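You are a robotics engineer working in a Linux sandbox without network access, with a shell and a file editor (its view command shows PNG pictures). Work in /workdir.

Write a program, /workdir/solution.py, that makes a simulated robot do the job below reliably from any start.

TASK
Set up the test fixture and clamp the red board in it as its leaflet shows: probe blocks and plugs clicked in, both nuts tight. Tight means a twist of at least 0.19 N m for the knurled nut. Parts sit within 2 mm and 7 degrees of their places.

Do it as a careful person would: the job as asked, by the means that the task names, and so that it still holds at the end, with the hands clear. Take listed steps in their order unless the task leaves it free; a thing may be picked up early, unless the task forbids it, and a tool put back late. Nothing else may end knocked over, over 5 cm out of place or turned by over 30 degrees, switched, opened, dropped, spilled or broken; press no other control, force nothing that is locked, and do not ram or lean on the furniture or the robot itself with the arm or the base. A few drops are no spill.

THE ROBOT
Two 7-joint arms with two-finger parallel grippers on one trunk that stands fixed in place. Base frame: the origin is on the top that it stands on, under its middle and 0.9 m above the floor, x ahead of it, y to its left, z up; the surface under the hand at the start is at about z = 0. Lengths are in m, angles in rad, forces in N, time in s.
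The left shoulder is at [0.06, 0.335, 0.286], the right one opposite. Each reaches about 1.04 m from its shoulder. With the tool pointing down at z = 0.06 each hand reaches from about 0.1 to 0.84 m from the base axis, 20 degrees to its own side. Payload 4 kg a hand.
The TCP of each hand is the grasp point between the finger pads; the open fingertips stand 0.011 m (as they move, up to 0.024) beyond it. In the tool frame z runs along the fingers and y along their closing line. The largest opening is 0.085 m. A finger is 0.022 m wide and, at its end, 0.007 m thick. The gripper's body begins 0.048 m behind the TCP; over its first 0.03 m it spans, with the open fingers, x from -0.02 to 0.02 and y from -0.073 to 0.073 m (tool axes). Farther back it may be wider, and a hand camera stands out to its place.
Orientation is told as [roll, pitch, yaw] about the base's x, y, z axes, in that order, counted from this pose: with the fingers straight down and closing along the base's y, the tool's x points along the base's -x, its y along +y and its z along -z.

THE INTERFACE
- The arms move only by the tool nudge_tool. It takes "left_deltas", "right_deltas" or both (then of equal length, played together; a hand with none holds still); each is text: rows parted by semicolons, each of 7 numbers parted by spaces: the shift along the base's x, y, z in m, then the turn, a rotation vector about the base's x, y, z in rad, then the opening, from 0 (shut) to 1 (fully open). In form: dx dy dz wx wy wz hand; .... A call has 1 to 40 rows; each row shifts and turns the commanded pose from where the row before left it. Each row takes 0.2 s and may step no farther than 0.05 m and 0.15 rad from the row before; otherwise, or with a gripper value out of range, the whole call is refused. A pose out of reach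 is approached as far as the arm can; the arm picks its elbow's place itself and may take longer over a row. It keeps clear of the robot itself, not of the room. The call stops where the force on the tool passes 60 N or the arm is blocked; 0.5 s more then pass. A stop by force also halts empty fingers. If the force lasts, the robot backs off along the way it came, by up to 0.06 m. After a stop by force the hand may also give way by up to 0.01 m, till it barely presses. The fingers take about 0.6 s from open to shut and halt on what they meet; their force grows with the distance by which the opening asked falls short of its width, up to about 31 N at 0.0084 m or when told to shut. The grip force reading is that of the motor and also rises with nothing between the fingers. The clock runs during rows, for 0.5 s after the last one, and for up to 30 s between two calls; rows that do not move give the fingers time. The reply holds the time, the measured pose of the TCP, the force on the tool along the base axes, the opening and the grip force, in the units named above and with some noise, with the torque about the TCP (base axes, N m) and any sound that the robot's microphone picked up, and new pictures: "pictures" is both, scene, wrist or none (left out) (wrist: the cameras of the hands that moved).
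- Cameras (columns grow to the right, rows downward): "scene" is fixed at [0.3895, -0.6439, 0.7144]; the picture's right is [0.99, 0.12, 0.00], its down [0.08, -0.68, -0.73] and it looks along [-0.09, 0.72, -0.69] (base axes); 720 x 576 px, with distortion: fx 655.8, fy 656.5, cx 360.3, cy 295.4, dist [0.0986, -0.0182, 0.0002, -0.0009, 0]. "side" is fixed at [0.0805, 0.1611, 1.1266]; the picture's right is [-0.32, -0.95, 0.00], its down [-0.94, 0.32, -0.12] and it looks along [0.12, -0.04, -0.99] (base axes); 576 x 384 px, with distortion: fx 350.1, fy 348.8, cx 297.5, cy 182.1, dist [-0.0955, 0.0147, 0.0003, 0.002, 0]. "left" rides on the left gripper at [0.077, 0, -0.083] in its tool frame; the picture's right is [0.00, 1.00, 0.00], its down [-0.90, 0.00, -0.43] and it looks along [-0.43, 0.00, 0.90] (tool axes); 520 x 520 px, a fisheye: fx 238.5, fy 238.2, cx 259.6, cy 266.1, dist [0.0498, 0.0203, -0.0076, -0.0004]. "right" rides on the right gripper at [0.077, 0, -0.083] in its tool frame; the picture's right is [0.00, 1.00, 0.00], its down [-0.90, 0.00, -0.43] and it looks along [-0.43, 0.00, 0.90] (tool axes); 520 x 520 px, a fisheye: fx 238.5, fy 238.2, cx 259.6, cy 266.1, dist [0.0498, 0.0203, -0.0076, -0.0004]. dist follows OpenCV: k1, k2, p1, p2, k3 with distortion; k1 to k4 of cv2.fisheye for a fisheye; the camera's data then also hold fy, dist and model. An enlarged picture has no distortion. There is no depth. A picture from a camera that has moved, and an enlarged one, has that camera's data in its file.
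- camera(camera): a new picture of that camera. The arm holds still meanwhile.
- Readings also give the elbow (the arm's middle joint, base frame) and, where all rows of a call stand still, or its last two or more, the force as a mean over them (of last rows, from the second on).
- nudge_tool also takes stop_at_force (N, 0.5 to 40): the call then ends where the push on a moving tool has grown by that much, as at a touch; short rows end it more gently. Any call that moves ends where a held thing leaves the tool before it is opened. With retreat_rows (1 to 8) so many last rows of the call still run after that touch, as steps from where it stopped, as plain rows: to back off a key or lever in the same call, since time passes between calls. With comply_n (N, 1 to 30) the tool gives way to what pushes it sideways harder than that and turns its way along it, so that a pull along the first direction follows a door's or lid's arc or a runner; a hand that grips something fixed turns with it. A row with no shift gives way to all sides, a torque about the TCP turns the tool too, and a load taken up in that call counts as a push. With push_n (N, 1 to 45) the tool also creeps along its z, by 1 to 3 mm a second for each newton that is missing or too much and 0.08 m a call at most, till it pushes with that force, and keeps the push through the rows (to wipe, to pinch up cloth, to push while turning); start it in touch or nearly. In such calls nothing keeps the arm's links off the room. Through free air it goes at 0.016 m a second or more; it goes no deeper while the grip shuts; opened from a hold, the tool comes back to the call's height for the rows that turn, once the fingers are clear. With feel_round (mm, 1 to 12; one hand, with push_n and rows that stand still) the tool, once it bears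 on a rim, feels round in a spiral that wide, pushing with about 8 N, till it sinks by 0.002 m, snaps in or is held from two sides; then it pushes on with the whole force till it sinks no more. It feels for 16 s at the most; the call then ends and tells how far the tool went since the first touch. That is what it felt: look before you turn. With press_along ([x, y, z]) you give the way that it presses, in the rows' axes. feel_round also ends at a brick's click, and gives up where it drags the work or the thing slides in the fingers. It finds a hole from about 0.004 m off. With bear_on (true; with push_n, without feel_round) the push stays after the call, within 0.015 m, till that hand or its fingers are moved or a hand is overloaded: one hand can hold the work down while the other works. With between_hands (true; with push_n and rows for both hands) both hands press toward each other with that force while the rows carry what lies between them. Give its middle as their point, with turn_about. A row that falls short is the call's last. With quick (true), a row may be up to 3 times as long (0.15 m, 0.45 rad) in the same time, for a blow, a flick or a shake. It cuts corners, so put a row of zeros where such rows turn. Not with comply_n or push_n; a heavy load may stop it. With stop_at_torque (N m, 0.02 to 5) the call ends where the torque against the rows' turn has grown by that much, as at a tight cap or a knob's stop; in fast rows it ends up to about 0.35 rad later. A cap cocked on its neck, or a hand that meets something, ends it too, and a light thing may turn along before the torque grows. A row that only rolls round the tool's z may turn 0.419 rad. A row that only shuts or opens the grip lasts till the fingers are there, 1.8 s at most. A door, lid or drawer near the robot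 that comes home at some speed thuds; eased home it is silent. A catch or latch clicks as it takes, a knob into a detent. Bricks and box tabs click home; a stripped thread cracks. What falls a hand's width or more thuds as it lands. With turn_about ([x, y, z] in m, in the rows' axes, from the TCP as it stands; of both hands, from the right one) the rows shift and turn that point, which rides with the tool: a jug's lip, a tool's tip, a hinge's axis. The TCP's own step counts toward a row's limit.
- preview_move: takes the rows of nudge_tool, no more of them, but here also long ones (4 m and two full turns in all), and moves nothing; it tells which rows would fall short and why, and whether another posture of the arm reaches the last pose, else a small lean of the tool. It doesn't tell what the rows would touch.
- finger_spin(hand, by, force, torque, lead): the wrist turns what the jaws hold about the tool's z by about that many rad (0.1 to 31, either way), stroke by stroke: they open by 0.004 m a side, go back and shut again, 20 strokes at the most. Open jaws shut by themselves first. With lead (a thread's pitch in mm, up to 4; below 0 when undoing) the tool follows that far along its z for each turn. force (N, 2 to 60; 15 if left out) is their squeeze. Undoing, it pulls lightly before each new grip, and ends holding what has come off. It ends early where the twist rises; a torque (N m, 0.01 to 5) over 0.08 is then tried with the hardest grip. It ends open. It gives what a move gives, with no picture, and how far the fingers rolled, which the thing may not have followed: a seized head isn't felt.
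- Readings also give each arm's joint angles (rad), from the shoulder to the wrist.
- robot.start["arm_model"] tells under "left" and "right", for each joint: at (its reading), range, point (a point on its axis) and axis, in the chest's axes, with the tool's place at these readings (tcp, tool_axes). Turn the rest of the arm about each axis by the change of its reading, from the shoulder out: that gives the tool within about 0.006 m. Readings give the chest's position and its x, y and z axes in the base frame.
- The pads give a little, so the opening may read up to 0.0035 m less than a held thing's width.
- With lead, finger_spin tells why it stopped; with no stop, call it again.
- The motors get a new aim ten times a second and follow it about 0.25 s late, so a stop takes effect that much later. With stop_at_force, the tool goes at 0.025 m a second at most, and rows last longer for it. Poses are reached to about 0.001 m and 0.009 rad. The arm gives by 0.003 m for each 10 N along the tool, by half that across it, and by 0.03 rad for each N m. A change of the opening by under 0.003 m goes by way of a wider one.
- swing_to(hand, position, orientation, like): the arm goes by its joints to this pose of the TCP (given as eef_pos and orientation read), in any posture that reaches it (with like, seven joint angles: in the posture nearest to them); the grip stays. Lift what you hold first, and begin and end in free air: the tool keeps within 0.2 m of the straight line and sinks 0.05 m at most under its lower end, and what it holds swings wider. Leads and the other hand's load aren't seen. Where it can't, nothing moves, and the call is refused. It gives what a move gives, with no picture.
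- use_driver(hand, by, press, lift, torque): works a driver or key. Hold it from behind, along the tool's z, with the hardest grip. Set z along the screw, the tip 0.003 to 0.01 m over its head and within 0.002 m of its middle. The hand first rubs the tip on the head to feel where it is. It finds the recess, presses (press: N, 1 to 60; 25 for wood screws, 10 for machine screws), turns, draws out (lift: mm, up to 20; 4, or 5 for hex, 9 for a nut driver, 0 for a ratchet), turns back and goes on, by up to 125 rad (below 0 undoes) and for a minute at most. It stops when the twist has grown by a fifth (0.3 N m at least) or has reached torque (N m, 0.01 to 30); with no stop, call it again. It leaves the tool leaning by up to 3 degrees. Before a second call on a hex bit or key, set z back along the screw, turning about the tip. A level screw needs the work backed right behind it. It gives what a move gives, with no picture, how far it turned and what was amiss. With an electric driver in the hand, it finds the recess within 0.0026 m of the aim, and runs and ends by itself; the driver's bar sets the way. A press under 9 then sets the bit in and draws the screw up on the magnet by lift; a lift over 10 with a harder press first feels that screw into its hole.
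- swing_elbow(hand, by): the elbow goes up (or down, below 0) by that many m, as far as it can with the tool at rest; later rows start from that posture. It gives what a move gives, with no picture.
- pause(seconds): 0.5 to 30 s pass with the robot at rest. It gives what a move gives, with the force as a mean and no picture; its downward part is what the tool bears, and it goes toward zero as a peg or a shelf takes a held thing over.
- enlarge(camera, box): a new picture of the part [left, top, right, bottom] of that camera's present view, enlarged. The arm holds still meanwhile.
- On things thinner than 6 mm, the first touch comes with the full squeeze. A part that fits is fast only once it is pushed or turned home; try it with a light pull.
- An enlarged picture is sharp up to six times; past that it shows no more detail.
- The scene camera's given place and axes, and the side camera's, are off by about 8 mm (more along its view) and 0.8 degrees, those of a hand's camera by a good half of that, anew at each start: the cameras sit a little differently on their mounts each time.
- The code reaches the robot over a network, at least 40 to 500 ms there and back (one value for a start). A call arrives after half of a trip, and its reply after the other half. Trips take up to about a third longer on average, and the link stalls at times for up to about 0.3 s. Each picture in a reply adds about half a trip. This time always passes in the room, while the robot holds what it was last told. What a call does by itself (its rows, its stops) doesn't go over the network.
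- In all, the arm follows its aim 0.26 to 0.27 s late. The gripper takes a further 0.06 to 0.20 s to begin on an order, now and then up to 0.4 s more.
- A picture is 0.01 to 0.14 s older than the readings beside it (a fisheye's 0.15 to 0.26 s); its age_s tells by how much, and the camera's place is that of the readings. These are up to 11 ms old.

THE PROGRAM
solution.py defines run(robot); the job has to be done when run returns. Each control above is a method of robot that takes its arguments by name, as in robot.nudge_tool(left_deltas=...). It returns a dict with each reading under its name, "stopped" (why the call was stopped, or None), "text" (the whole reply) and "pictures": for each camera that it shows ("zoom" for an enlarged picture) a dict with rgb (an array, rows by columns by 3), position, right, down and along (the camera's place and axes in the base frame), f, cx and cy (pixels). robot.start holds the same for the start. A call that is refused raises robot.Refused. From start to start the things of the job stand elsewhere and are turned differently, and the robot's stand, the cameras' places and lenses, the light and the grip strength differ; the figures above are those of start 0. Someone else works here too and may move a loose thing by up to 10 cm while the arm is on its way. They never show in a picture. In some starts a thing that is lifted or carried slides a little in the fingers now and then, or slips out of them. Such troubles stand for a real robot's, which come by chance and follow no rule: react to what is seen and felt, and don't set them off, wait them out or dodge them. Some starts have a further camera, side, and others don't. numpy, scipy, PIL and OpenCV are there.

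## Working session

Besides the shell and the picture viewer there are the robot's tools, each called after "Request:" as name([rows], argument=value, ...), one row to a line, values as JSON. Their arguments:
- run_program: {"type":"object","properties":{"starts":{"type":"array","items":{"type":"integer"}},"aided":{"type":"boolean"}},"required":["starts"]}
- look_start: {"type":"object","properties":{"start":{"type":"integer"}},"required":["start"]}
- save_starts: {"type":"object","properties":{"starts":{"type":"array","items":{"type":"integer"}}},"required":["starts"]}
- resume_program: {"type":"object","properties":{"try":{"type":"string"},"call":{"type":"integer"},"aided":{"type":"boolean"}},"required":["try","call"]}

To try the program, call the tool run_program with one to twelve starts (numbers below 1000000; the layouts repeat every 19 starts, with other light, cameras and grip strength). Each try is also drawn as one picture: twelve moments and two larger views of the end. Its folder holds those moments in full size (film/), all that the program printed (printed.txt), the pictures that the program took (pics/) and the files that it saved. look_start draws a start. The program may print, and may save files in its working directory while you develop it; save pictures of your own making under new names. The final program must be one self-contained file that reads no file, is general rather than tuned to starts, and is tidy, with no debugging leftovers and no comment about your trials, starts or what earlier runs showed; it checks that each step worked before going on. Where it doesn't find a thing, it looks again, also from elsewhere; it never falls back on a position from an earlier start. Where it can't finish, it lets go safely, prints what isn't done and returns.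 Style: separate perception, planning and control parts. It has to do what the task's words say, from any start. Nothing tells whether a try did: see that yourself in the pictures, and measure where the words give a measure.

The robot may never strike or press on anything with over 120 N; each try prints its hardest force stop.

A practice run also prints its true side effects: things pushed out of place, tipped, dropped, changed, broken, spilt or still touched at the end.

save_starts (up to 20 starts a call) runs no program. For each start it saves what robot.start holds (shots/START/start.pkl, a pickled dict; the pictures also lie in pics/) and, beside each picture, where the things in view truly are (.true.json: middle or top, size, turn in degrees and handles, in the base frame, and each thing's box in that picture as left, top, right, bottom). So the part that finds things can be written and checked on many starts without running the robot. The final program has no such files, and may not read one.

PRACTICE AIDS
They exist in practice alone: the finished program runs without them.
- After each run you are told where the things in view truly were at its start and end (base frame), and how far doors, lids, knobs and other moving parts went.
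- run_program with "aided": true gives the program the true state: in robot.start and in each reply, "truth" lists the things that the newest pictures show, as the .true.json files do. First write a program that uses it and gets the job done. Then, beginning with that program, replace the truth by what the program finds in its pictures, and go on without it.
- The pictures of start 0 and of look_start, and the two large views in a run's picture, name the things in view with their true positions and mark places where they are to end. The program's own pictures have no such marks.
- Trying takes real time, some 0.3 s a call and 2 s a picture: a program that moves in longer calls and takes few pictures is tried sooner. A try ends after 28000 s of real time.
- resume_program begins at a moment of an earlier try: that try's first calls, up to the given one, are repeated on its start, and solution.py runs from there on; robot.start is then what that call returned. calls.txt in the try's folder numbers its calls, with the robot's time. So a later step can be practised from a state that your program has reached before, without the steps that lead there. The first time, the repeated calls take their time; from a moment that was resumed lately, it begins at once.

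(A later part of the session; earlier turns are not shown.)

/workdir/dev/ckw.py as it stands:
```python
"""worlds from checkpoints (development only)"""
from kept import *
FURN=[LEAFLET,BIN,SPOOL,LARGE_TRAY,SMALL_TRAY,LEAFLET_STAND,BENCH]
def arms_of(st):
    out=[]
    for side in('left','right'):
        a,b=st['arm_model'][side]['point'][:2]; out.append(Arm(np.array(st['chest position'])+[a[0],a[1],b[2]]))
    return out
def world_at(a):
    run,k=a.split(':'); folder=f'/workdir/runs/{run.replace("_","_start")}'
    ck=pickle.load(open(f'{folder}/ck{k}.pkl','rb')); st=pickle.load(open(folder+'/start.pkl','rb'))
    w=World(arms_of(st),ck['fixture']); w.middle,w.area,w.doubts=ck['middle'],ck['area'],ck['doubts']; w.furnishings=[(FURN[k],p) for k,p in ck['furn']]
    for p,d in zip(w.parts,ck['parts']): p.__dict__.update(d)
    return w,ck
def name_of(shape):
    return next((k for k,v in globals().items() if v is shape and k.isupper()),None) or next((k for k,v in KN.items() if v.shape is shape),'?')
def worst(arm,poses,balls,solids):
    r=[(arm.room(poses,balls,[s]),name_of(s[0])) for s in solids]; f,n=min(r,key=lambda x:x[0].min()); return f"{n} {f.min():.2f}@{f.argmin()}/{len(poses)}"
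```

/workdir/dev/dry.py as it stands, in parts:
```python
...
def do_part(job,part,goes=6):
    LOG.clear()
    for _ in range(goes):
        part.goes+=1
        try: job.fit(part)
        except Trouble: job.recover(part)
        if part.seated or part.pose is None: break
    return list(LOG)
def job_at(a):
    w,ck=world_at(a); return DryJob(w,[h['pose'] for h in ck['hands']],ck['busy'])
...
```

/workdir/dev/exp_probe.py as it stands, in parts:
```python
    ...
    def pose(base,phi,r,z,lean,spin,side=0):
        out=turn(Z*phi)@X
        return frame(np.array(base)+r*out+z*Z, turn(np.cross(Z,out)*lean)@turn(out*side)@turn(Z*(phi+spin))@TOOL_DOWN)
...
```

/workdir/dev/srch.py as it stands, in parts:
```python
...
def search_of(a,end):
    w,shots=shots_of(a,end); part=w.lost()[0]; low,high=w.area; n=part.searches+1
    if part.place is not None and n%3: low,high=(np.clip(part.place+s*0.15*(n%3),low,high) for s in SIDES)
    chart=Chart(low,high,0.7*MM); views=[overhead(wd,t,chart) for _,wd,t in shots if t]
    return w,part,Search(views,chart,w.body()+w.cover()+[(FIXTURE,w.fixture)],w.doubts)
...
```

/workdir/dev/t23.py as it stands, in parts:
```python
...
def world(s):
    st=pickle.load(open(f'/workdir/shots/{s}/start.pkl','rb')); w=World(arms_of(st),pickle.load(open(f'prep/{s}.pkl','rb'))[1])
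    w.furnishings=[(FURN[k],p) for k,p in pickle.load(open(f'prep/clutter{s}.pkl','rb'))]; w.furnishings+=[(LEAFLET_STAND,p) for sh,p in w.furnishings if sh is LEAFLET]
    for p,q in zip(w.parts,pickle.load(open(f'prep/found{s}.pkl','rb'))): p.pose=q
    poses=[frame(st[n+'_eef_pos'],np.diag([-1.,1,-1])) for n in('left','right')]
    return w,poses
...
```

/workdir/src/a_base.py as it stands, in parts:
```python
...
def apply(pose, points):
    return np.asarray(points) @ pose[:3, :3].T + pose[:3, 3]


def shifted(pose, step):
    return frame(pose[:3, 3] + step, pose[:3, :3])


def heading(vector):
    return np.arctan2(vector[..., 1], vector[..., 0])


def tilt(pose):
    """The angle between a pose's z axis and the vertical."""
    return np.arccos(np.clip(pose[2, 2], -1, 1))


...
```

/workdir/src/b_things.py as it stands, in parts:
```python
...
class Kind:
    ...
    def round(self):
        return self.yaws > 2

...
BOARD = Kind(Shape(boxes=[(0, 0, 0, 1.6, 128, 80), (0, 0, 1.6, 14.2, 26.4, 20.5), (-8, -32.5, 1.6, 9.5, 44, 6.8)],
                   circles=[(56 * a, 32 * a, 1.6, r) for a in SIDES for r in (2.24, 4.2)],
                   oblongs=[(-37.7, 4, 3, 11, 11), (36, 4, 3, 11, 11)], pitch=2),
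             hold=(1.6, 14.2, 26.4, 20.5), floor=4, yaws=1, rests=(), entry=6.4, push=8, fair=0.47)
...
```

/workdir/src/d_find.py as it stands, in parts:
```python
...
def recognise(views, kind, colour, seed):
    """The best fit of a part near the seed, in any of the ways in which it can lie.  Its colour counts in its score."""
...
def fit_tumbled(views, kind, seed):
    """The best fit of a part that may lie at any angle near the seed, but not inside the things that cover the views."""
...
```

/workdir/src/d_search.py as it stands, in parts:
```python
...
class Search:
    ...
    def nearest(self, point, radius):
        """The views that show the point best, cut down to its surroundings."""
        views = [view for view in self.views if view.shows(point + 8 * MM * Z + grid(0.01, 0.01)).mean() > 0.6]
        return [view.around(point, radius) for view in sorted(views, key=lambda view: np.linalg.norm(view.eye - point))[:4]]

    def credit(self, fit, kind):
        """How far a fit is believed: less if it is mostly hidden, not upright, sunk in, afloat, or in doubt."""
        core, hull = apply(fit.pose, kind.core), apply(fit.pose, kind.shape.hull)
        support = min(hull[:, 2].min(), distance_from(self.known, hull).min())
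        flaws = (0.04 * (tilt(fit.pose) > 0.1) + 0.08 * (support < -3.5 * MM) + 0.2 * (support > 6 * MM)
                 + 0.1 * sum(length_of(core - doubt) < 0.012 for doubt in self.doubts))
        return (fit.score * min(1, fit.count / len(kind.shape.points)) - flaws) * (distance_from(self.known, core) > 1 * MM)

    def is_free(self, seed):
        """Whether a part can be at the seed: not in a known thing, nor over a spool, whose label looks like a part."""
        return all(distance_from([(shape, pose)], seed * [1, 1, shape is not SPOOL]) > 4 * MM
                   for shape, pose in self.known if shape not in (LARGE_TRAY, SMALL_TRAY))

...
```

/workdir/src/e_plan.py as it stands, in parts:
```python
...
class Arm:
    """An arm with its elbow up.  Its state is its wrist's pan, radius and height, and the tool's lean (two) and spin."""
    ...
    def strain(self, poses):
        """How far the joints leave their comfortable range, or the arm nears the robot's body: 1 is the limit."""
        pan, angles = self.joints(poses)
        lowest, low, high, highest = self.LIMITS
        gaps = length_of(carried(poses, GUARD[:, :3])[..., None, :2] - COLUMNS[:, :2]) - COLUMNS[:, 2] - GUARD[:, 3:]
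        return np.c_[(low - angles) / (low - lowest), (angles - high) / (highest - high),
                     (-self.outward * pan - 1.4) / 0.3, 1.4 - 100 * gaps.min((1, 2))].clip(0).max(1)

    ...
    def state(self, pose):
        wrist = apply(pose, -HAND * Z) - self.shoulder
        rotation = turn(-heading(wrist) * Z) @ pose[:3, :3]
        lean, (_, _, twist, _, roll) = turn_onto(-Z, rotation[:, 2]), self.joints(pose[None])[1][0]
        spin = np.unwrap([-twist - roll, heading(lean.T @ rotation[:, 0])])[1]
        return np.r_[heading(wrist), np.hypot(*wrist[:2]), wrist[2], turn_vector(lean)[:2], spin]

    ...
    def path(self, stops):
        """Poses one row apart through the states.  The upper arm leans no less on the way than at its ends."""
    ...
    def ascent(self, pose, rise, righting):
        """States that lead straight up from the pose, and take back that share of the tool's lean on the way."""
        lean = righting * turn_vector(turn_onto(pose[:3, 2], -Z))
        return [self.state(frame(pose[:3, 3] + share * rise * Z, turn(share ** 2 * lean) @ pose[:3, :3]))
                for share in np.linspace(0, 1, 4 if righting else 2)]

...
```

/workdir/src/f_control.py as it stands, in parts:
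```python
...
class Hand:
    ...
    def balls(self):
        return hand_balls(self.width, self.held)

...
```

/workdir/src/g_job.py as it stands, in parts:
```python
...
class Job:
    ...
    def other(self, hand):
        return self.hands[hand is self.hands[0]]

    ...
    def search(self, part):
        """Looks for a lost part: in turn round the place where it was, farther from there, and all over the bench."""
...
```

View /workdir/dev/a.png

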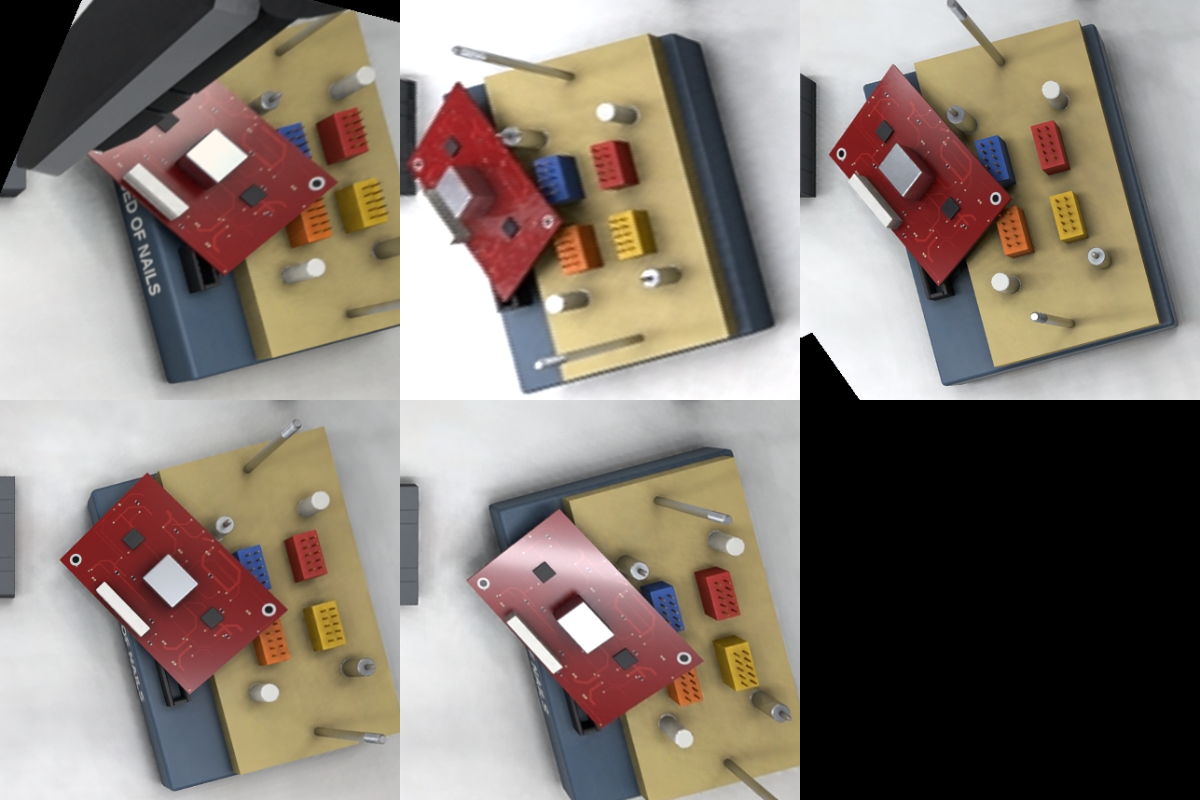

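```bash
cd /workdir/dev && cat > t33.py <<'E'
from srch import *
for a,end in (('025_117:429',451),('025_117:451',496),('025_117:496',553)):
    w,part,S=search_of(a,end)
    seeds=S.seeds('red',0.04); print([(round(float(v),3),mm(s),S.is_free(s)) for v,s in seeds[:4]])
    seed=seeds[0][1]
    for z in (0.04,0.052):
        s=np.r_[seed[:2],z]; views=S.nearest(s,0.025+BOARD.shape.reach)
        for name,f in (('rec',lambda:recognise(views,BOARD,'red',s)),('tum',lambda:fit_tumbled(views,BOARD,s))):
            t0=time.time(); r=f(); print('  ',z,name,round(r.score,2),r.count,mm(apply(r.pose,BOARD.shape.middle)),round(np.degrees(tilt(r.pose))),round(np.degrees(heading(r.pose[:3,0]))),'credit',round(S.credit(r,BOARD),2),f'{time.time()-t0:.1f}s')
E
OMP_NUM_THREADS=1 python3 t33.py
```

```text
[(0.111, array([282. , 140.4,  24. ]), False), (0.109, array([330.3, 184.5,  30. ]), False)]
   0.04 rec 0.27 1379 [300.  154.7  42.3] 9 41 credit 0.23 1.6s
   0.04 tum 0.29 1565 [298.5 154.   44.1] 14 42 credit 0.25 24.5s
   0.052 rec 0.25 1163 [300.2 154.6  45.5] 15 41 credit 0.13 1.8s
   0.052 tum 0.23 1559 [297.5 151.2  50.9] 21 39 credit -0.01 24.2s
[(0.144, array([287.4, 143.7,  24. ]), False)]
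   0.04 rec 0.64 1468 [307.1 161.8  46.6] 14 42 credit 0.6 1.0s
   0.04 tum 0.64 1467 [307.1 161.7  46.6] 14 42 credit 0.6 24.8s
   0.052 rec 0.64 1468 [307.1 161.7  46.6] 14 42 credit 0.6 0.9s
   0.052 tum 0.64 1467 [307.1 161.7  46.7] 14 42 credit 0.6 25.5s
[(0.116, array([278.6, 141.1,  30. ]), False), (0.016, array([ 234.5, -226.4,   30. ]), False)]
   0.04 rec 0.13 1349 [286.2 144.6  38.4] 9 56 credit 0.09 1.2s
   0.04 tum 0.23 1348 [292.6 148.3  36.2] 7 45 credit 0.11 24.3s
   0.052 rec 0.25 1360 [296.9 152.5  45.3] 14 44 credit 0.21 1.9s
   0.052 tum 0.24 1299 [293.7 148.8  32.1] 5 45 credit 0.0 30.7s
```

```bash
cd /workdir && for s in 114 118 132; do python3 dev/show.py 025_start$s 'TROUBLE|DROP|STAGE|None|END|drive False|left the tool' | cut -c1-100 | sed 's/ real [0-9]*//g; s/ short 0//g; s/TROUBLE/T:/; s/ lean / /' | grep -v "stopped on its way" | awk '{printf "%s | ", $0; if (NR%3==0) print ""}'; echo; done
```

```text
== 025_start114 | [59 44s] T: there is no clear route for the left hand | [105 154s] DROP yellow probe block 3 14 [270.1 96.8 100.] | 
[128 173s] PLAN yellow probe block L STAGE 1.74 18 18 w 32.7 | [142 229s] PLAN yellow probe block L STAGE 2.19 54 36 w 29.7 | [218 378s] DROP front locating pin 3 12 [517.1 243.3 194.6] | 
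[243 406s] PLAN front locating pin L STAGE 0.19 9 9 w 12.0 | [270 475s] r 5 push10 f3 [352.8 168.5 62.7] F [0.5, -0.5, -0.6] w 0.0 went: [-0.0062, 0.0006, -0.005 | [278 489s] T: it is not where it was | 
[298 518s] PLAN front locating pin R STAGE 0.19 9 9 w 12.0 | [303 536s] PLAN front locating pin R STAGE 3.26 27 63 w 12.0 | [349 646s] DROP back locating pin 12 23 [341.6 247.5 120.5] | 
[404 745s] PLAN back support post None | [410 780s] T: it is not where it was | [436 817s] T: it was not found | 
[521 924s] T: it is not where it was | [551 978s] T: there is no clear route for the left hand | [551 978s] T: there is no clear route for the left hand | 
[551 978s] T: there is no clear route for the left hand | [551 978s] T: there is no clear route for the left hand | [551 978s] T: there is no clear route for the left hand | 
[564 1019s] T: there is no clear route for the right hand | [564 1019s] T: there is no clear route for the right hand | [564 1019s] T: there is no clear route for the right hand | 
[564 1019s] T: there is no clear route for the right hand | [564 1019s] T: there is no clear route for the right hand | [577 1060s] T: there is no clear route for the right hand | 
[577 1060s] T: there is no clear route for the right hand | [577 1060s] T: there is no clear route for the right hand | [577 1060s] T: there is no clear route for the right hand | 
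[577 1060s] T: there is no clear route for the right hand | [589 1098s] T: there is no clear route for the left hand | [600 1120s] T: there is no clear route for the left hand | 
[600 1120s] T: there is no clear route for the left hand | [600 1120s] T: there is no clear route for the left hand | [600 1120s] T: there is no clear route for the left hand | 
[600 1120s] T: there is no clear route for the left hand | [611 1159s] T: there is no clear route for the left hand | [611 1159s] T: there is no clear route for the left hand | 
[611 1159s] T: there is no clear route for the left hand | [611 1159s] T: there is no clear route for the left hand | [611 1159s] T: there is no clear route for the left hand | 
[624 1212s] T: there is no clear route for the right hand | [624 1212s] T: there is no clear route for the right hand | [624 1212s] T: there is no clear route for the right hand | 
[624 1212s] T: there is no clear route for the right hand | [624 1212s] T: there is no clear route for the right hand | [635 1245s] T: there is no clear route for the right hand | 
[635 1245s] T: there is no clear route for the right hand | [635 1245s] T: there is no clear route for the right hand | [635 1245s] T: there is no clear route for the right hand | 
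[635 1245s] T: there is no clear route for the right hand | [647 1283s] T: there is no clear route for the right hand | [647 1283s] T: there is no clear route for the right hand | 
[647 1283s] T: there is no clear route for the right hand | [647 1283s] T: there is no clear route for the right hand | [647 1283s] T: there is no clear route for the right hand | 
[659 1319s] T: there is no clear route for the right hand | [659 1319s] T: there is no clear route for the right hand | [659 1319s] T: there is no clear route for the right hand | 
[659 1319s] T: there is no clear route for the right hand | [659 1319s] T: there is no clear route for the right hand | [671 1373s] T: there is no clear route for the left hand | 
[683 1402s] T: there is no clear route for the left hand | [683 1402s] T: there is no clear route for the left hand | [683 1402s] T: there is no clear route for the left hand | 
[683 1402s] T: there is no clear route for the left hand | [683 1402s] T: there is no clear route for the left hand | [694 1453s] T: there is no clear route for the left hand | 
[694 1453s] T: there is no clear route for the left hand | [694 1453s] T: there is no clear route for the left hand | [694 1453s] T: there is no clear route for the left hand | 
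[694 1453s] T: there is no clear route for the left hand | [706 1508s] T: there is no clear route for the left hand | [718 1538s] T: there is no clear route for the left hand | 
[718 1538s] T: there is no clear route for the left hand | [718 1538s] T: there is no clear route for the left hand | [718 1538s] T: there is no clear route for the left hand | 
[718 1538s] T: there is no clear route for the left hand | [730 1593s] T: there is no clear route for the right hand | [730 1593s] T: there is no clear route for the right hand | 
[730 1593s] T: there is no clear route for the right hand | [730 1593s] T: there is no clear route for the right hand | [730 1593s] T: there is no clear route for the right hand | 
[741 1642s] T: there is no clear route for the right hand | [741 1642s] T: there is no clear route for the right hand | [741 1642s] T: there is no clear route for the right hand | 
[741 1642s] T: there is no clear route for the right hand | [741 1642s] T: there is no clear route for the right hand | [752 1692s] T: there is no clear route for the right hand | 
[752 1692s] T: there is no clear route for the right hand | [752 1692s] T: there is no clear route for the right hand | [752 1692s] T: there is no clear route for the right hand | 
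[752 1692s] T: there is no clear route for the right hand | [763 1740s] T: there is no clear route for the right hand | [763 1740s] T: there is no clear route for the right hand | 
[763 1740s] T: there is no clear route for the right hand | [763 1740s] T: there is no clear route for the right hand | [763 1740s] T: there is no clear route for the right hand | 
[774 1788s] T: there is no clear route for the right hand | [774 1788s] T: there is no clear route for the right hand | [774 1788s] T: there is no clear route for the right hand | 
[774 1788s] T: there is no clear route for the right hand | [774 1788s] T: there is no clear route for the right hand | [787 1840s] T: there is no clear route for the right hand | 
[787 1840s] T: there is no clear route for the right hand | [787 1840s] T: there is no clear route for the right hand | [787 1840s] T: there is no clear route for the right hand | 
[787 1840s] T: there is no clear route for the right hand | [870 2061s] DROP left knurled nut 3 9 [403.4 374.6 170.] | [916 2296s] DROP right knurled nut 7 12 [448.5 140.1 170.] | 
[938 2317s] T: it was not found | [987 2366s] PLAN right knurled nut L STAGE 0.4 9 9 w 26.0 | [1001 2413s] PLAN right knurled nut L STAGE 1.58 63 27 w 26.0 | 
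[1015 2464s] PLAN right knurled nut L STAGE 2.75 45 45 w 26.0 | [1019 2471s] PLAN right knurled nut L STAGE 2.65 45 45 w 26.0 | [1103 2808s] END | 

== 025_start118 | [93 154s] T: it is not where it was | [99 176s] T: there is no clear route for the left hand | 
[132 242s] DROP yellow probe block 7 11 [440.6 153.3 135.] | [157 270s] T: it was not found | [195 315s] PLAN yellow probe block L STAGE 3.28 27 63 w 29.7 | 
[302 542s] DROP back support post 3 7 [451.8 131.5 135.] | [329 574s] PLAN back support post R STAGE 1.94 9 9 w 25.6 | [382 715s] DROP front support post 5 8 [331. 95.8 135.] | 
[405 754s] PLAN front support post L STAGE 5.23 45 45 w 26.0 | [412 800s] T: the fingers missed it | [414 803s] PLAN front support post R STAGE 4.55 45 45 w 26.0 | 
[419 847s] PLAN front support post R STAGE 2.64 31 27 w 26.1 | [427 895s] T: the fingers missed it | [429 899s] PLAN front support post L STAGE 3.07 32 36 w 26.1 | 
[434 938s] PLAN front support post R STAGE 3.93 40 36 w 26.1 | [442 989s] T: the fingers missed it | [445 994s] PLAN front support post L STAGE 2.88 14 18 w 26.1 | 
[450 1033s] PLAN front support post L STAGE 5.91 45 45 w 25.3 | [457 1081s] T: the fingers missed it | [459 1084s] PLAN front support post R STAGE 5.8 45 45 w 25.3 | 
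[464 1127s] PLAN front support post R STAGE 2.68 23 27 w 26.1 | [512 1263s] DROP red board 2 13 [159.4 -15.7 139.7] | [609 1475s] DROP left knurled nut 5 9 [417. 282.6 170.] | 
[630 1504s] PLAN left knurled nut L STAGE 1.69 36 36 w 26.0 | [635 1546s] PLAN left knurled nut L STAGE 2.2 9 9 w 25.2 | [639 1586s] T: it is not where it was | 
[688 1848s] PLAN right knurled nut L STAGE 1.2 36 36 w 26.0 | [694 1890s] T: the fingers met something | [695 1891s] PLAN right knurled nut L STAGE 0.86 27 27 w 26.0 | 
[702 1939s] T: the fingers met something | [703 1941s] PLAN right knurled nut L STAGE 1.74 9 9 w 25.2 | [715 2001s] PLAN right knurled nut L STAGE 2.17 54 37 w 26.0 | 
[727 2039s] PLAN right knurled nut R STAGE 2.78 36 54 w 26.0 | [766 2306s] T: there is no clear route for the left hand | [791 2369s] T: there is no clear route for the left hand | 
[791 2369s] DROP white plug 3 7 [375.5 -170.6 65.2] | [817 2407s] PLAN white plug R STAGE 0.78 0 0 w 34.0 | [855 2517s] END | 

== 025_start132 | [117 167s] DROP yellow probe block 13 26 [321.2 427.6 123.1] | [136 192s] PLAN yellow probe block L STAGE 2.69 45 45 w 29.7 | 
[181 292s] DROP blue probe block 4 13 [143.6 650.8 169.1] | [207 322s] T: it was not found | [259 367s] PLAN blue probe block L STAGE 0.59 0 0 w 29.7 | 
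[265 388s] T: the fingers met something | [266 390s] PLAN blue probe block L STAGE 0.4 0 0 w 29.7 | [278 429s] PLAN blue probe block L STAGE 2.52 45 45 w 29.7 | 
[336 531s] drive False heights [0.7 0.7 0.7 -1.5] moved [0.3 0.2 -2.2] [0 0.3 -0.1] | [370 588s] drive False heights [0.1 0 -0.1 -2.4] moved [0.1 1.1 -2.5] [1. -0.5 0.1] | [379 600s] drive False heights [7.4 -2.8 -2.9 -3.] moved [-0.1 0.6 -10.4] [0.3 -0.2 -0.1] | 
[387 615s] drive False heights [10.9 4.7 -2.9 -3.1] moved [1.1 -0.7 -14.] [-0.1 -0.3 -0.2] | [407 648s] drive False heights [-0.4 -0.4 -0.5 -3.2] moved [-0.1 1.4 -2.8] [0.8 -0.2 0.2] | [429 689s] drive False heights [-0.3 -0.3 -0.4 -0.8] moved [0 0.1 -0.5] [0 -0.1 -0.2] | 
[460 746s] drive False heights [-0.5 -0.5 -0.6 -1.2] moved [-0.1 0.2 -0.7] [0.1 -0.5 0.2] | [480 782s] drive False heights [-0.6 -0.6 -0.7 -1.1] moved [0 0 -0.5] [-0.5 0.2 -0.1] | [500 817s] drive False heights [0.3 0.3 0.3 -1.4] moved [0 0.1 -1.7] [0 0.1 -0.3] | 
[515 840s] PLAN orange probe block L STAGE 1.57 15 27 w 29.7 | [531 904s] drive False heights [1. 0.9 0.7 -2.8] moved [0.3 2.1 -3.8] [0.9 -0.5 0.2] | [540 917s] drive False heights [7.8 -2.3 -3. -3.] moved [-0.2 1.1 -10.8] [0.5 0.1 0.1] | 
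[548 928s] drive False heights [10.1 -1.8 -3.2 -3.2] moved [0.8 0.5 -13.3] [0.3 -0.3 -0.1] | [567 955s] drive False heights [0.1 0.1 0 -2.9] moved [-0.1 1.6 -3.] [0.9 -0.4 0.2] | [587 983s] drive False heights [0.4 0.4 0.3 -3.7] moved [0.1 2. -4.1] [1. 0.3 -0.2] | 
[596 1000s] drive False heights [11.6 2.2 -3.9 -4.2] moved [1.3 -2.1 -15.8] [1.4 -0.4 0.1] | [604 1021s] drive False heights [10.2 2.3 -4.1 -3.9] moved [0.6 -2.3 -14.1] [0.6 0.2 -0.2] | [612 1036s] drive False heights [9.9 2.3 -3.8 -4.] moved [0.4 -1.3 -13.9] [0.2 -0.4 0.1] | 
[613 1037s] T: it does not go in | [648 1105s] drive False heights [-0.1 -0.1 -0.2 -2.8] moved [0 1.1 -2.7] [0.3 -0.3 0] | [656 1120s] drive False heights [11.3 4.8 -2. -2.9] moved [1.7 -2. -14.2] [0.5 -0.3 -0.2] | 
[664 1133s] drive False heights [9.7 3.9 -2.8 -3.] moved [0.6 -1.2 -12.7] [-0.7 0.2 -0.1] | [672 1149s] drive False heights [10.5 4.7 -2.7 -2.9] moved [0.6 -1.4 -13.4] [-0.7 -0.4 -0.2] | [673 1150s] T: it does not go in | 
[731 1264s] drive False heights [0.3 0.3 0.2 -1.7] moved [0.2 0 -2.] [-0.1 0.2 -0.1] | [749 1299s] DROP back locating pin 9 15 [371.8 497.7 134.5] | [775 1331s] PLAN back locating pin L STAGE 1.88 0 0 w 24.2 | 
[779 1366s] PLAN back locating pin L STAGE 1.92 9 9 w 27.9 | [787 1412s] T: the fingers missed it | [789 1414s] PLAN back locating pin L STAGE 2.92 9 9 w 27.9 | 
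[793 1448s] PLAN back locating pin L STAGE 1.1 9 9 w 12.0 | [876 1651s] PLAN red board L STAGE 1.7 27 27 w 26.4 | [911 1734s] T: it is not where it was | 
[988 1886s] DROP left knurled nut 4 8 [367.7 591.3 147.7] | [1008 1916s] T: it is not where it was | [1059 2164s] PLAN right knurled nut L STAGE 1.69 9 10 w 26.6 | 
[1063 2188s] PLAN right knurled nut L STAGE 0.4 9 9 w 26.0 | [1081 2241s] PLAN right knurled nut L STAGE 0.29 9 9 w 26.0 | [1096 2296s] PLAN right knurled nut R STAGE 1.4 63 27 w 26.0 | 
[1102 2318s] PLAN right knurled nut R STAGE 1.34 62 27 w 26.0 | [1106 2334s] PLAN right knurled nut R STAGE 1.4 63 27 w 26.0 | [1119 2366s] PLAN right knurled nut L STAGE 2.52 45 45 w 26.0 | 
[1138 2415s] PLAN right knurled nut L STAGE 0.54 14 27 w 26.0 | [1182 2685s] DROP purple plug 18 33 [380.4 307.6 204.7] | [1201 2712s] PLAN purple plug L STAGE 0.74 0 0 w 34.0 | 
[1215 2763s] PLAN purple plug R STAGE 2.29 54 36 w 34.0 | [1225 2792s] r 33 [387.8 176.6 89.9] F [0.1, 1.2, -0.7] w 0.0 row 17 (right hand): the held thing le | [1245 2821s] T: there is no clear route for the left hand | 
[1245 2821s] T: it was not found | [1275 2854s] PLAN purple plug L STAGE 2.38 54 36 w 34.0 | [1323 2950s] drive False heights [-0.7 -0.7 -1.1 -1.9] moved [0.1 0.4 -1.2] [-0.7 -0.2 0.1] | 
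[1343 2981s] drive False heights [0.3 0.3 -1.1 -2.2] moved [0.3 -1.1 -2.5] [-0.9 -0.1 0.1] | [1349 2996s] drive False heights [8.8 4.5 4.9] moved [6.2 1.9 -3.9] [-1.6 1. 1.7] | [1356 3011s] drive False heights [8.7 5.1 4.9] moved [8.5 -2.3 -3.8] [-0.2 -0.4 2.4] | 
[1364 3037s] drive False heights [8.7 4.6 4.5] moved [-0.6 4.7 -4.2] [-0.4 0.3 3.5] | [1365 3038s] T: it does not go in | [1426 3156s] END | 
```

```bash
cd /workdir && python3 dev/show.py 025_start132 300 410 | grep -v "fixture v" | cut -c1-215 | sed 's/ real [0-9]*//g; s/ short 0//g'
```

```text
== 025_start132
[302 476s] held v021 0.76 84 [-1.6 0 0.3] [0 -1. 0.1] true[1.7 0.2 -0.1] t1
[306 484s] l 5 push25 f3 [263.3 453.7 62.] F [-0.5, -0.4, -0.9] w 0.03 went: [0.0002, 0.0003, -0.0009] | heard: snap | row 5 (left hand): SANK
[306 484s] drive True heights [11. 3.8 -0.3] moved [-0.8 -0.2 -11.3] [0.2 1.2 0]
[309 487s] seated? v023 0.86 80 [0.2 0 0] [0 0 -0.] true[-0.2 0.6 0] t0
[309 487s] SEATED blue probe block
[309 487s] PLAN orange probe block L seat 1.13 lean 18 18 w 29.7
[313 493s] confirm v024 0.71 [-0.8 0.2 0] [0 0 0.4] at [118.3 612.2 11.6] tilt 0 true[-0.3 0.8 0.4] t0
[316 498s] took w 30.2 of 29.7 [0.2 0 -0.5]
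[319 502s] held v026 0.75 84 [-1.4 -0.1 0.5] [0 -0.9 -0.1] true[1.4 0.2 0.3] t1
[323 511s] l 5 push25 f3 [264.8 406.2 64.] F [-0.1, 0.1, 1.6] w 0.0302 went: [-0.001, -0.0001, -0.0072] | row 5 (left hand): SANK
[324 513s] l 5 push35.0 f [265.1 405.9 62.] F [-1.4, -0.8, 31.9] w 0.0302 heard: snap
[324 513s] drive True heights [11. 7.6 0.5 -1.5] moved [-0.6 -0.2 -12.5] [-0.2 1.3 0.5]
[325 515s] l 1 [264.8 406. 62.1] F [-0.2, -0.1, -0.3] w 0.0348 heard: pop, pop
[326 516s] again orange probe block
[326 516s] PLAN yellow probe block L seat 1.02 lean 9 9 w 29.7
[330 520s] seated? v028 0.72 166 [0.1 0 0] [0 -0.1 0.1] true[-0.3 0.6 0] t0
[330 520s] confirm v029 0.71 [0.2 -0.1 0.7] [-0.2 0.8 0.2] at [299.5 405.4 40.7] tilt 1 true[-0.5 0.6 -0.7] t0
[333 526s] took w 30.1 of 29.7 [-1. 0 0.9]
[336 531s] drive False heights [0.7 0.7 0.7 -1.5] moved [0.3 0.2 -2.2] [0 0.3 -0.1]
[337 534s] l 13 [302.2 406.7 71.5] F [-0.6, 0.3, -0.1] w 0.0301 heard: pop
[339 534s] held v031 0.79 65 [-2.4 -0.3 0.4] [0 0.5 -0.1] true[2. 0.2 1.2] t1
[342 542s] l 5 push25 f3 [303.9 405.7 62.1] F [-0.4, 0.2, 0.7] w 0.0301 went: [-0.0011, 0.0008, -0.0079] | heard: snap | row 5 (left hand): SANK
[342 542s] drive True heights [9.7 6.3 -1.6] moved [-0.6 0.9 -11.3] [-0.2 0.9 0]
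[345 545s] seated? v033 0.84 80 [0.2 0.1 0] [0 0 0.1] true[-0.2 0.7 0] t0
[345 545s] SEATED yellow probe block
[345 545s] PLAN blue probe block L seat 1.26 lean 18 18 w 29.7
[349 551s] seated? v035 0.81 166 [0.1 0.4 0] [0 -0.1 0.3] true[-0.3 0.5 0] t0
[349 551s] confirm v036 0.84 [0.7 0.5 0.4] [0.2 -0.5 0.5] at [261.7 454. 40.4] tilt 0 true[-0.7 0 -0.4] t0
[353 558s] took w 30.1 of 29.7 [-0.9 0 -0.1]
[354 560s] l 5 push6 f [266.5 453.7 63.9] F [-0.7, -0.1, 6.2] w 0.0301 heard: snap
[355 561s] drive True heights [0.4 0.4 0.4] moved [-0.2 -0.3 0] [0 0.2 0.1]
[358 564s] seated? v038 0.86 80 [0.2 0 0] [0.1 0 0.2] true[0.1 0.4 0] t0
[358 564s] SEATED blue probe block
[358 564s] PLAN orange probe block R seat 0.83 lean 18 18 w 15.8
[363 576s] seated? v040 0.83 124 [-0.6 0.3 0] [0. 0.1 0.2] true[-1.3 0.4 0] t0
[363 576s] confirm v041 0.77 [-0.5 0.6 0.1] [0.8 3.3 0] at [261.4 405.9 40.1] tilt 3 true[-0.4 0.1 -0.1] t0
[367 582s] r 1 [262.2 399.1 65.4] F [1.4, -0.2, 0.2] w 0.0162 heard: snap
[367 582s] took w 16.2 of 15.8 [0.6 0 0.5]
[370 588s] drive False heights [0.1 0 -0.1 -2.4] moved [0.1 1.1 -2.5] [1. -0.5 0.1]
[371 590s] r 6 [259.6 399.4 70.2] F [0.5, -4.2, 16.1] w 0.0159 heard: pop
[373 590s] held v043 0.8 33 [-2.2 -0.3 -0.8] [0 -0.4 0] true[-1. 1.3 3.1] t1
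[379 600s] drive False heights [7.4 -2.8 -2.9 -3.] moved [-0.1 0.6 -10.4] [0.3 -0.2 -0.1]
[383 604s] held v045 0.73 34 [0.1 -0.1 0] [0 -0.1 0.1] true[-0.4 0.9 2.2] t0
[386 613s] r 5 push25 f4 [261.3 400. 62.4] F [0.3, -0.7, 0.9] w 0.0159 went: [0.0005, -0.0019, -0.0075] | row 5 (right hand): SANK
[387 615s] drive False heights [10.9 4.7 -2.9 -3.1] moved [1.1 -0.7 -14.] [-0.1 -0.3 -0.2]
[391 619s] held v047 0.73 34 [0.1 0 0] [0 0 0.1] true[-0.3 0.9 2.4] t0
[394 628s] r 5 push25 f5 [261.2 399.8 62.7] F [-1.0, -0.7, 1.1] w 0.0159 went: [0.0018, -0.001, -0.0076] | row 5 (right hand): SANK
[395 630s] r 5 push35.0 f [261.3 400.1 62.5] F [-5.5, -18.8, 34.0] w 0.0159 heard: snap
[395 630s] drive True heights [10.4 4.7 -2.6 -2.8] moved [2.3 0.2 -13.2] [1. 0 -0.1]
[396 632s] r 1 [261.5 400. 62.6] F [-0.2, -0.1, -0.7] w 0.0212 heard: pop
[397 633s] again orange probe block
[397 633s] PLAN yellow probe block R seat 0.95 lean 18 18 w 15.8
[401 637s] seated? v049 0.8 124 [-0.1 0.6 0] [0 0.1 -0.2] true[-1.2 0.6 0] t0
[401 637s] confirm v050 0.82 [0.3 -0.2 -0.4] [-0.9 0.3 -0.4] at [300.2 404.8 39.6] tilt 1 true[-1.2 0.2 0.4] t0
[404 643s] took w 15.8 of 15.8 [0.3 0 0.5]
[407 648s] drive False heights [-0.4 -0.4 -0.5 -3.2] moved [-0.1 1.4 -2.8] [0.8 -0.2 0.2]
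[408 650s] r 7 [298.2 399.3 62.4] F [0.1, 0.5, 8.3] w 0.0158 heard: pop
[410 650s] held v052 0.59 22 [-2.3 0 -0.8] [-0.1 -1.2 0.1] true[-1.3 0.8 2.8] t1
```

```bash
cd /workdir && cat > dev/clicks.py <<'E'
import glob,re,collections,sys
R=collections.defaultdict(list)
for f in sorted(f for r in sys.argv[1:] for f in glob.glob(f'/workdir/runs/{r}_*/out.txt')):
    cur=None
    for l in open(f):
        m=re.search(r'PLAN (.*) ([LR]) (seat|STAGE) \S+ lean (\d+) (\d+) w (\S+)',l)
        if 'PLAN' in l:
            if cur and cur['ev']: R[cur['key']].append(cur['ev'])
            cur=dict(key=(m[1].split()[-1],int(m[5])//5*5,m[6][:2]),ev='') if m and m[3]=='seat' and re.search('block|plug',m[1]) else None; push=0
        elif cur:
            if 'heard' in l:
                for s in re.findall('snap|pop',l):
                    p=re.search(r"'push_n': ([\d.]+)",l); cur['ev']+=('P' if s=='pop' else 'a' if not p else {6:'l',25:'m',35:'h'}[int(float(p[1]))])
            if 'drive' in l:
                h=re.search(r'heights \[\s*(\S+)',l); cur['ev']+=('+' if 'True' in l else '-')
                if float(h[1])<4: cur['ev']+='*'
    if cur and cur['ev']: R[cur['key']].append(cur['ev'])
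for k in sorted(R): print(k,len(R[k]),dict(collections.Counter(R[k]).most_common()))
E
python3 dev/clicks.py 016 017 020 021 023 025
```

```text
Traceback (most recent call last):
  File "/workdir/dev/clicks.py", line 16, in <module>
    if float(h[1])<4: cur['ev']+='*'
             ~^^^
TypeError: 'NoneType' object is not subscriptable
```

```bash
cd /workdir && python3 dev/show.py 025_start114 396 565 -j | grep -v "fixture v" | cut -c1-215 | sed 's/ real [0-9]*//g; s/ short 0//g' | uniq | head -40; ls runs/025_start114/ck[457]*.pkl | xargs -n1 basename | tr '\n' ' '
```

```text
== 025_start114
[396 732s] seated? v045 0.52 192 [-0.4 0.1 0] [0 0.1 0] true[-0.7 -0.1 1.3] t0
[396 732s] confirm v046 0.59 [-0.1 2. -0.4] [3.2 -1.4 0] at [412.6 74.7 40.9] tilt 4 true[-0.6 -0.7 2.1] t0
[399 739s] took w 11.9 of 12.0 [0.2 0 -0.1]
[401 742s] drive True heights [-0.9 -1. -1.] moved [0.1 0.1 -0.1] [0.1 0 0]
[404 745s] seated? v048 0.46 96 [0.4 -0.1 0] [0.1 -0.1 0] true[-0.5 -0.2 1.3] t0
[404 745s] SEATED back locating pin
[404 745s] PLAN back support post None
[410 780s] confirm v049 0.0 [-7.8 0.2 0.7] [3.2 8.4 -0.2] at [343.2 185.7 25.7] tilt 8 true[4.8 0.3 17.3] t0
[410 780s] TROUBLE it is not where it was
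[436 817s] NOTE n 0 lost ['back support post']
[436 817s] TROUBLE it was not found
[481 850s] NOTE white-post:0.37 n 1 lost []
[481 850s] PLAN back support post L seat 0.11 lean 0 0 w 12.0
[486 868s] confirm v050 0.7 [0.8 -0.7 0] [0 0 0.] at [519.5 99.3 12.3] tilt 0 true[0.5 0.7 -0.3] t0
[489 874s] took w 12.0 of 12.0 [-1.2 0 0.5]
[492 876s] held v052 0.65 56 [0.3 0.6 0] [0 0.1 0] true[0.1 1.3 1.1] t1
[495 882s] drive True heights [12.7 0.6 0] moved [0.3 -0.3 -12.7] [0 0.5 0]
[498 885s] seated? v054 0.85 67 [0.3 -0.9 0] [0. 0 0.] true[0.5 0.5 -0.3] t0
[498 885s] SEATED back support post
[498 885s] PLAN front support post R seat 0.21 lean 9 9 w 12.0
[503 896s] confirm v055 0.59 [0.5 -0.6 0] [0 0 -0.] at [123.1 142.5 12.3] tilt 0 true[-1.1 0.5 -0.3] t0
[506 902s] took w 12.2 of 12.0 [-0.6 0 -1.3]
[509 906s] held v057 0.76 47 [-1. 0.2 -0.1] [-0.1 -1.3 0] true[-0.8 0.5 0.6] t0
[513 915s] r 5 push10 f3 [348.4 75.7 64.1] F [0.6, 0.9, 0.9] w 0.0122 [0.949, 0.651, 0.073, 1.855, -0.283, 0.475, 0.71] went: [-0.0013, -0.0031, -0.0088] | row 5 (right hand): SANK
[513 915s] drive True heights [12.4 8.9 0.5] moved [-1. -1.9 -11.9] [0.9 -0.5 -0.1]
[516 918s] seated? v059 0.79 37 [-0.4 -0.5 0] [0.1 0 0] true[-1.5 -0.2 -0.3] t0
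[516 918s] SEATED front support post
[516 918s] PLAN red board R seat 0.32 lean 9 0 w 20.5
[521 924s] confirm v060 0.0 [-4.9 7.8 -6.3] [3.5 8.3 0.1] at [157.9 -17. 7.1] tilt 0 true?
[521 924s] TROUBLE it is not where it was
[544 964s] NOTE red-board:0.53 n 1 lost []
[544 964s] PLAN red board L seat 0.77 lean 9 9 w 26.4
[548 972s] confirm v061 0.7 [-0.4 -1.2 0] [0 0 -0.2] at [114.3 51.2 7.1] tilt 0 true[-0.3 -0.2 -0.1] t0
[551 978s] took w 28.1 of 26.4 [0.9 0 -0.2]
[551 978s] TROUBLE there is no clear route for the left hand
[552 996s] l 5 {'stop_at_force': 3} [117. 51.4 29.] F [0.3, -0.3, 4.0] w 0.0281 [1.155, 0.588, -0.11, 2.283, -0.15, 0.389, -0.709] row 1 (left hand): the force on the tool changed by as much as was asked; the comman
[555 1001s] PLAN red board R seat 0.79 lean 9 9 w 26.4
[560 1012s] confirm v062 0.69 [0.1 0.8 0] [-0.4 -0.2 0] at [114.8 52.9 7.1] tilt 0 true[-0.8 0.1 -0.1] t0
[564 1019s] took w 28.1 of 26.4 [0.2 0 0.2]
ck404.pkl ck412.pkl ck436.pkl ck498.pkl ck516.pkl ck522.pkl ck555.pkl ck569.pkl ck581.pkl ck593.pkl ck710.pkl ck722.pkl ck734.pkl ck745.pkl ck756.pkl ck767.pkl ck778.pkl ck791.pkl 
```

```bash
cd /workdir && sed -i 's/if float(h\[1\])<4/if h and float(h[1])<4/' dev/clicks.py && python3 dev/clicks.py 017 020 021 023 025; cd dev; OMP_NUM_THREADS=1 python3 dry.py 025_114:555 | cut -c1-250 | head -24;  python3 show.py 025_start114 778 812 | cut -c1-170 | uniq | head -20
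```

```text
('block', 0, '15') 55 {'m+': 26, 'l+': 21, '+*': 3, 'a+*': 2, 'aP+*': 1, 'P+*': 1, 'a-*Pl+': 1}
('block', 0, '29') 3 {'+': 1, 'l+': 1, 'm+': 1}
('block', 5, '15') 18 {'m+': 11, 'l+': 3, '-*Pm+': 2, 'm+P': 1, 'a-*---': 1}
('block', 5, '29') 11 {'m+': 6, 'l+': 2, '-+': 1, '-*Pm+': 1, 'a-*Ph+': 1}
('block', 15, '15') 11 {'m+': 3, 'l+': 1, 'a-*P--h+P': 1, '-*Ph+P': 1, 'l+*P': 1, 'a-*Pm+': 1, 'a-*P--l+P': 1, '-*Pl+*': 1, '-*P---': 1}
('block', 15, '29') 6 {'m+': 3, 'h+PP': 1, 'l+*': 1, '-*Pm+': 1}
('block', 25, '29') 2 {'m+': 2}
('block', 35, '15') 2 {'m+': 2}
('block', 35, '29') 3 {'m+': 2, 'l+': 1}
('plug', 0, '14') 13 {'m+': 13}
('plug', 0, '34') 1 {'m+': 1}
('plug', 5, '14') 6 {'m+': 6}
('plug', 5, '34') 2 {'m+': 2}
('plug', 15, '14') 5 {'m+': 5}
('plug', 25, '14') 3 {'m+': 1, '-*Pm+': 1, '-*P---': 1}
('plug', 25, '34') 2 {'m+': 2}
('plug', 45, '34') 1 {'m+': 1}
025_114:555
  red board
  R0.5/9/9
  there is no clear route for the right hand
  there is no clear route for the right hand
  there is no clear route for the right hand
  there is no clear route for the right hand
  there is no clear route for the right hand
  none
  none
  there is no way to grip it
  False
  32s
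== 025_start114
[778 1824s] PLAN red board R seat 2.23 lean 27 27 w 20.5 short 0 real 3067
[783 1833s] confirm v081 0.61 [0 0.8 0] [-0.1 -0.2 -0.1] at [117.2 51.5 7.1] tilt 0 true[-0.2 -0.5 -0.1] t0
[787 1840s] took w 22.0 of 20.5 [0. 0 0.9]
[787 1840s] TROUBLE there is no clear route for the right hand
[788 1871s] r 6 {'stop_at_force': 3} [120.9 57.9 32.5] F [0.7, -0.2, 1.7] w 0.022 row 1 (right hand): the force on the tool changed by as much as was asked; the commanded
[791 1876s] PLAN red board R seat 2.29 lean 9 9 w 26.4 short 0 real 3155
[795 1882s] confirm v082 0.68 [0.9 -0.7 0] [-0.2 -0.1 -0.1] at [118. 50.8 7.1] tilt 0 true[-1. 0.2 -0.1] t0
[798 1888s] took w 27.8 of 26.4 [-0.7 0 0.1]
[800 1892s] fixture v083 0.58 297 [-0.3 -0.1 0] [0 0 -0.4]
[801 1892s] held v084 0.63 244 [-1.9 0.1 -0.2] [0 -0.3 0] true[-0.8 -0.1 -0.2] t1
[805 1910s] r 5 push8 f3 [383.5 129. 83.2] F [0.8, -0.4, 0.4] w 0.0278 went: [-0.0032, -0.0016, -0.0053] | row 5 (right hand): SANK
[805 1910s] drive True heights [10.1 6.4 1.1] moved [-3.3 -1.1 -9.] [-1. -1.1 -1.2]
[808 1913s] fixture v085 0.64 369 [0 -0.3 0] [0 0 -0.1]
[808 1913s] seated? v086 0.69 310 [0.1 -0.5 0] [0 0 -0.] true[-0.8 -0.9 -0.2] t0
[808 1913s] SEATED red board
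[808 1913s] PLAN left stop sleeve R seat 0.06 lean 0 0 w 17.8 short 0 real 3211
```

```bash
cd /workdir/dev && cat > t34.py <<'E'
from dry import *
import sys
job=job_at(sys.argv[1]); part=next(p for p in job.world.parts if not p.seated)
_r0=Arm.route; seen=[]
def _r(arm,start,goal,balls,solids):
    r=_r0(arm,start,goal,balls,solids)
    if r is None and not seen:
        seen.append(1); b=np.c_[balls[:,:4],balls[:,4].clip(0.025)]
        print('start',worst(arm,start[None],b,solids),arm.state(start),arm.strain(start[None]),'goal',worst(arm,goal[None],b,solids),arm.state(goal))
        up=np.array([shifted(start,k*0.02*Z) for k in range(10)]); print([worst(arm,p[None],b,solids) for p in up],arm.strain(up))
        P=arm.path(arm.ascent(start,0.2,0)); print(mm(P[:,:3,3]),[worst(arm,p[None],b,solids) for p in P])
    return r
Arm.route=_r
print(*do_part(job,part,1)[:3],sep='\n')
E
OMP_NUM_THREADS=1 python3 t34.py 025_114:555 | cut -c1-330
```

```text
start MAST -0.06@0/1 [ 1.4   0.43  0.05  0.04  0.15 -0.22] [0.] goal pin 0.62@0/1 [ 1.01  0.6   0.12 -0.08  0.13  0.57]
['MAST -0.06@0/1', 'MAST -0.44@0/1', 'MAST -0.44@0/1', 'MAST -0.44@0/1', 'MAST -0.44@0/1', 'MAST -0.41@0/1', 'MAST 0.39@0/1', 'MAST 0.92@0/1', 'MAST 0.92@0/1', 'MAST 0.93@0/1'] [0. 0. 0. 0. 0. 0. 0. 0. 0. 0.]
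[[116.1  55.1  63.1]
 [116.1  55.1  96.4]
 [116.1  55.1 129.8]
 [116.1  55.1 163.1]
 [116.1  55.1 196.4]
 [116.1  55.1 229.8]] ['MAST -0.44@0/1', 'MAST -0.44@0/1', 'MAST -0.41@0/1', 'MAST 0.92@0/1', 'MAST 0.93@0/1', 'MAST 0.94@0/1']
R0.5/9/9

     #[116  55  29]->[381 133 100] [-0.06  0.62] ['MAST -0.44@0/10 s0.0@0', 'MAST -0.44@0/13 s0.0@0', 'MAST -0.44@0/18 s0.0@0']

     #[116  55  29]->[381 133 100] [-0.06  0.62] ['MAST -0.44@0/10 s0.0@0', 'MAST -0.44@0/13 s0.0@0', 'MAST -0.44@0/18 s0.0@0']
```

```bash
cd /workdir && python3 - <<'E'
import glob,re,collections
for f in sorted(f for r in ('016','017','020','021','023','025') for f in glob.glob(f'/workdir/runs/{r}_*/out.txt')):
    n=0; fast=set(); out=[]; other=collections.Counter(); cur=''
    for l in open(f):
        m=re.search(r'PLAN (.*?) ([LR] |None)',l)
        if m: cur=m[1]
        for h in re.findall(r'heard: ([^|]*)',l):
            for s in h.strip().split(', '):
                n+=(s=='snap')-(s=='pop'); other[s]+=1
                if s in('snap','pop') and not re.search('block|plug',cur): out.append(f'{l.split()[0]}{s}@{cur}')
        m=re.search(r'SEATED (.*(block|plug))',l)
        if m: fast.add(m[1])
    print(f.split('/')[-2],'latched',n,'seated',len(fast),dict(other),out)
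E
```

```text
016_start0 latched 6 seated 6 {'snap': 6} []
016_start3 latched 6 seated 6 {'snap': 6} []
016_start6 latched 5 seated 6 {'snap': 6, 'pop': 1} ['[224pop@back locating pin']
016_start9 latched 6 seated 6 {'snap': 6} []
017_start20 latched 6 seated 6 {'snap': 6} []
017_start27 latched 1 seated 1 {'snap': 1} []
017_start33 latched 6 seated 6 {'snap': 6} []
017_start34 latched 6 seated 6 {'snap': 6} []
020_start29 latched 4 seated 4 {'snap': 4} []
020_start35 latched 2 seated 2 {'snap': 2} []
020_start39 latched 6 seated 6 {'snap': 6, 'thud': 1} []
020_start46 latched 6 seated 6 {'snap': 6} []
021_start21 latched 5 seated 6 {'snap': 5, 'thud': 2} []
021_start24 latched 2 seated 2 {'snap': 2, 'thud': 1} []
021_start48 latched 4 seated 4 {'thud': 4, 'snap': 4} []
021_start54 latched 4 seated 4 {'snap': 7, 'thud': 5, 'pop': 3} ['[475pop@back locating pin']
023_start21 latched 6 seated 6 {'snap': 6, 'thud': 3} []
023_start24 latched 4 seated 4 {'snap': 4, 'thud': 3} []
023_start48 latched 6 seated 6 {'snap': 6, 'thud': 6} []
023_start54 latched 6 seated 6 {'snap': 8, 'pop': 2, 'thud': 6} []
025_start114 latched 6 seated 6 {'snap': 6, 'thud': 4} []
025_start117 latched 4 seated 4 {'snap': 4, 'thud': 2} []
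025_start118 latched 6 seated 6 {'snap': 6, 'thud': 2} []
025_start123 latched 6 seated 6 {'snap': 6, 'thud': 3} []
025_start125 latched 6 seated 6 {'snap': 6, 'thud': 1} []
025_start126 latched 6 seated 6 {'snap': 6, 'thud': 2} []
025_start127 latched 1 seated 1 {'snap': 1, 'thud': 2} []
025_start132 latched 7 seated 6 {'snap': 27, 'thud': 2, 'pop': 20} ['[717pop@front locating pin']
```

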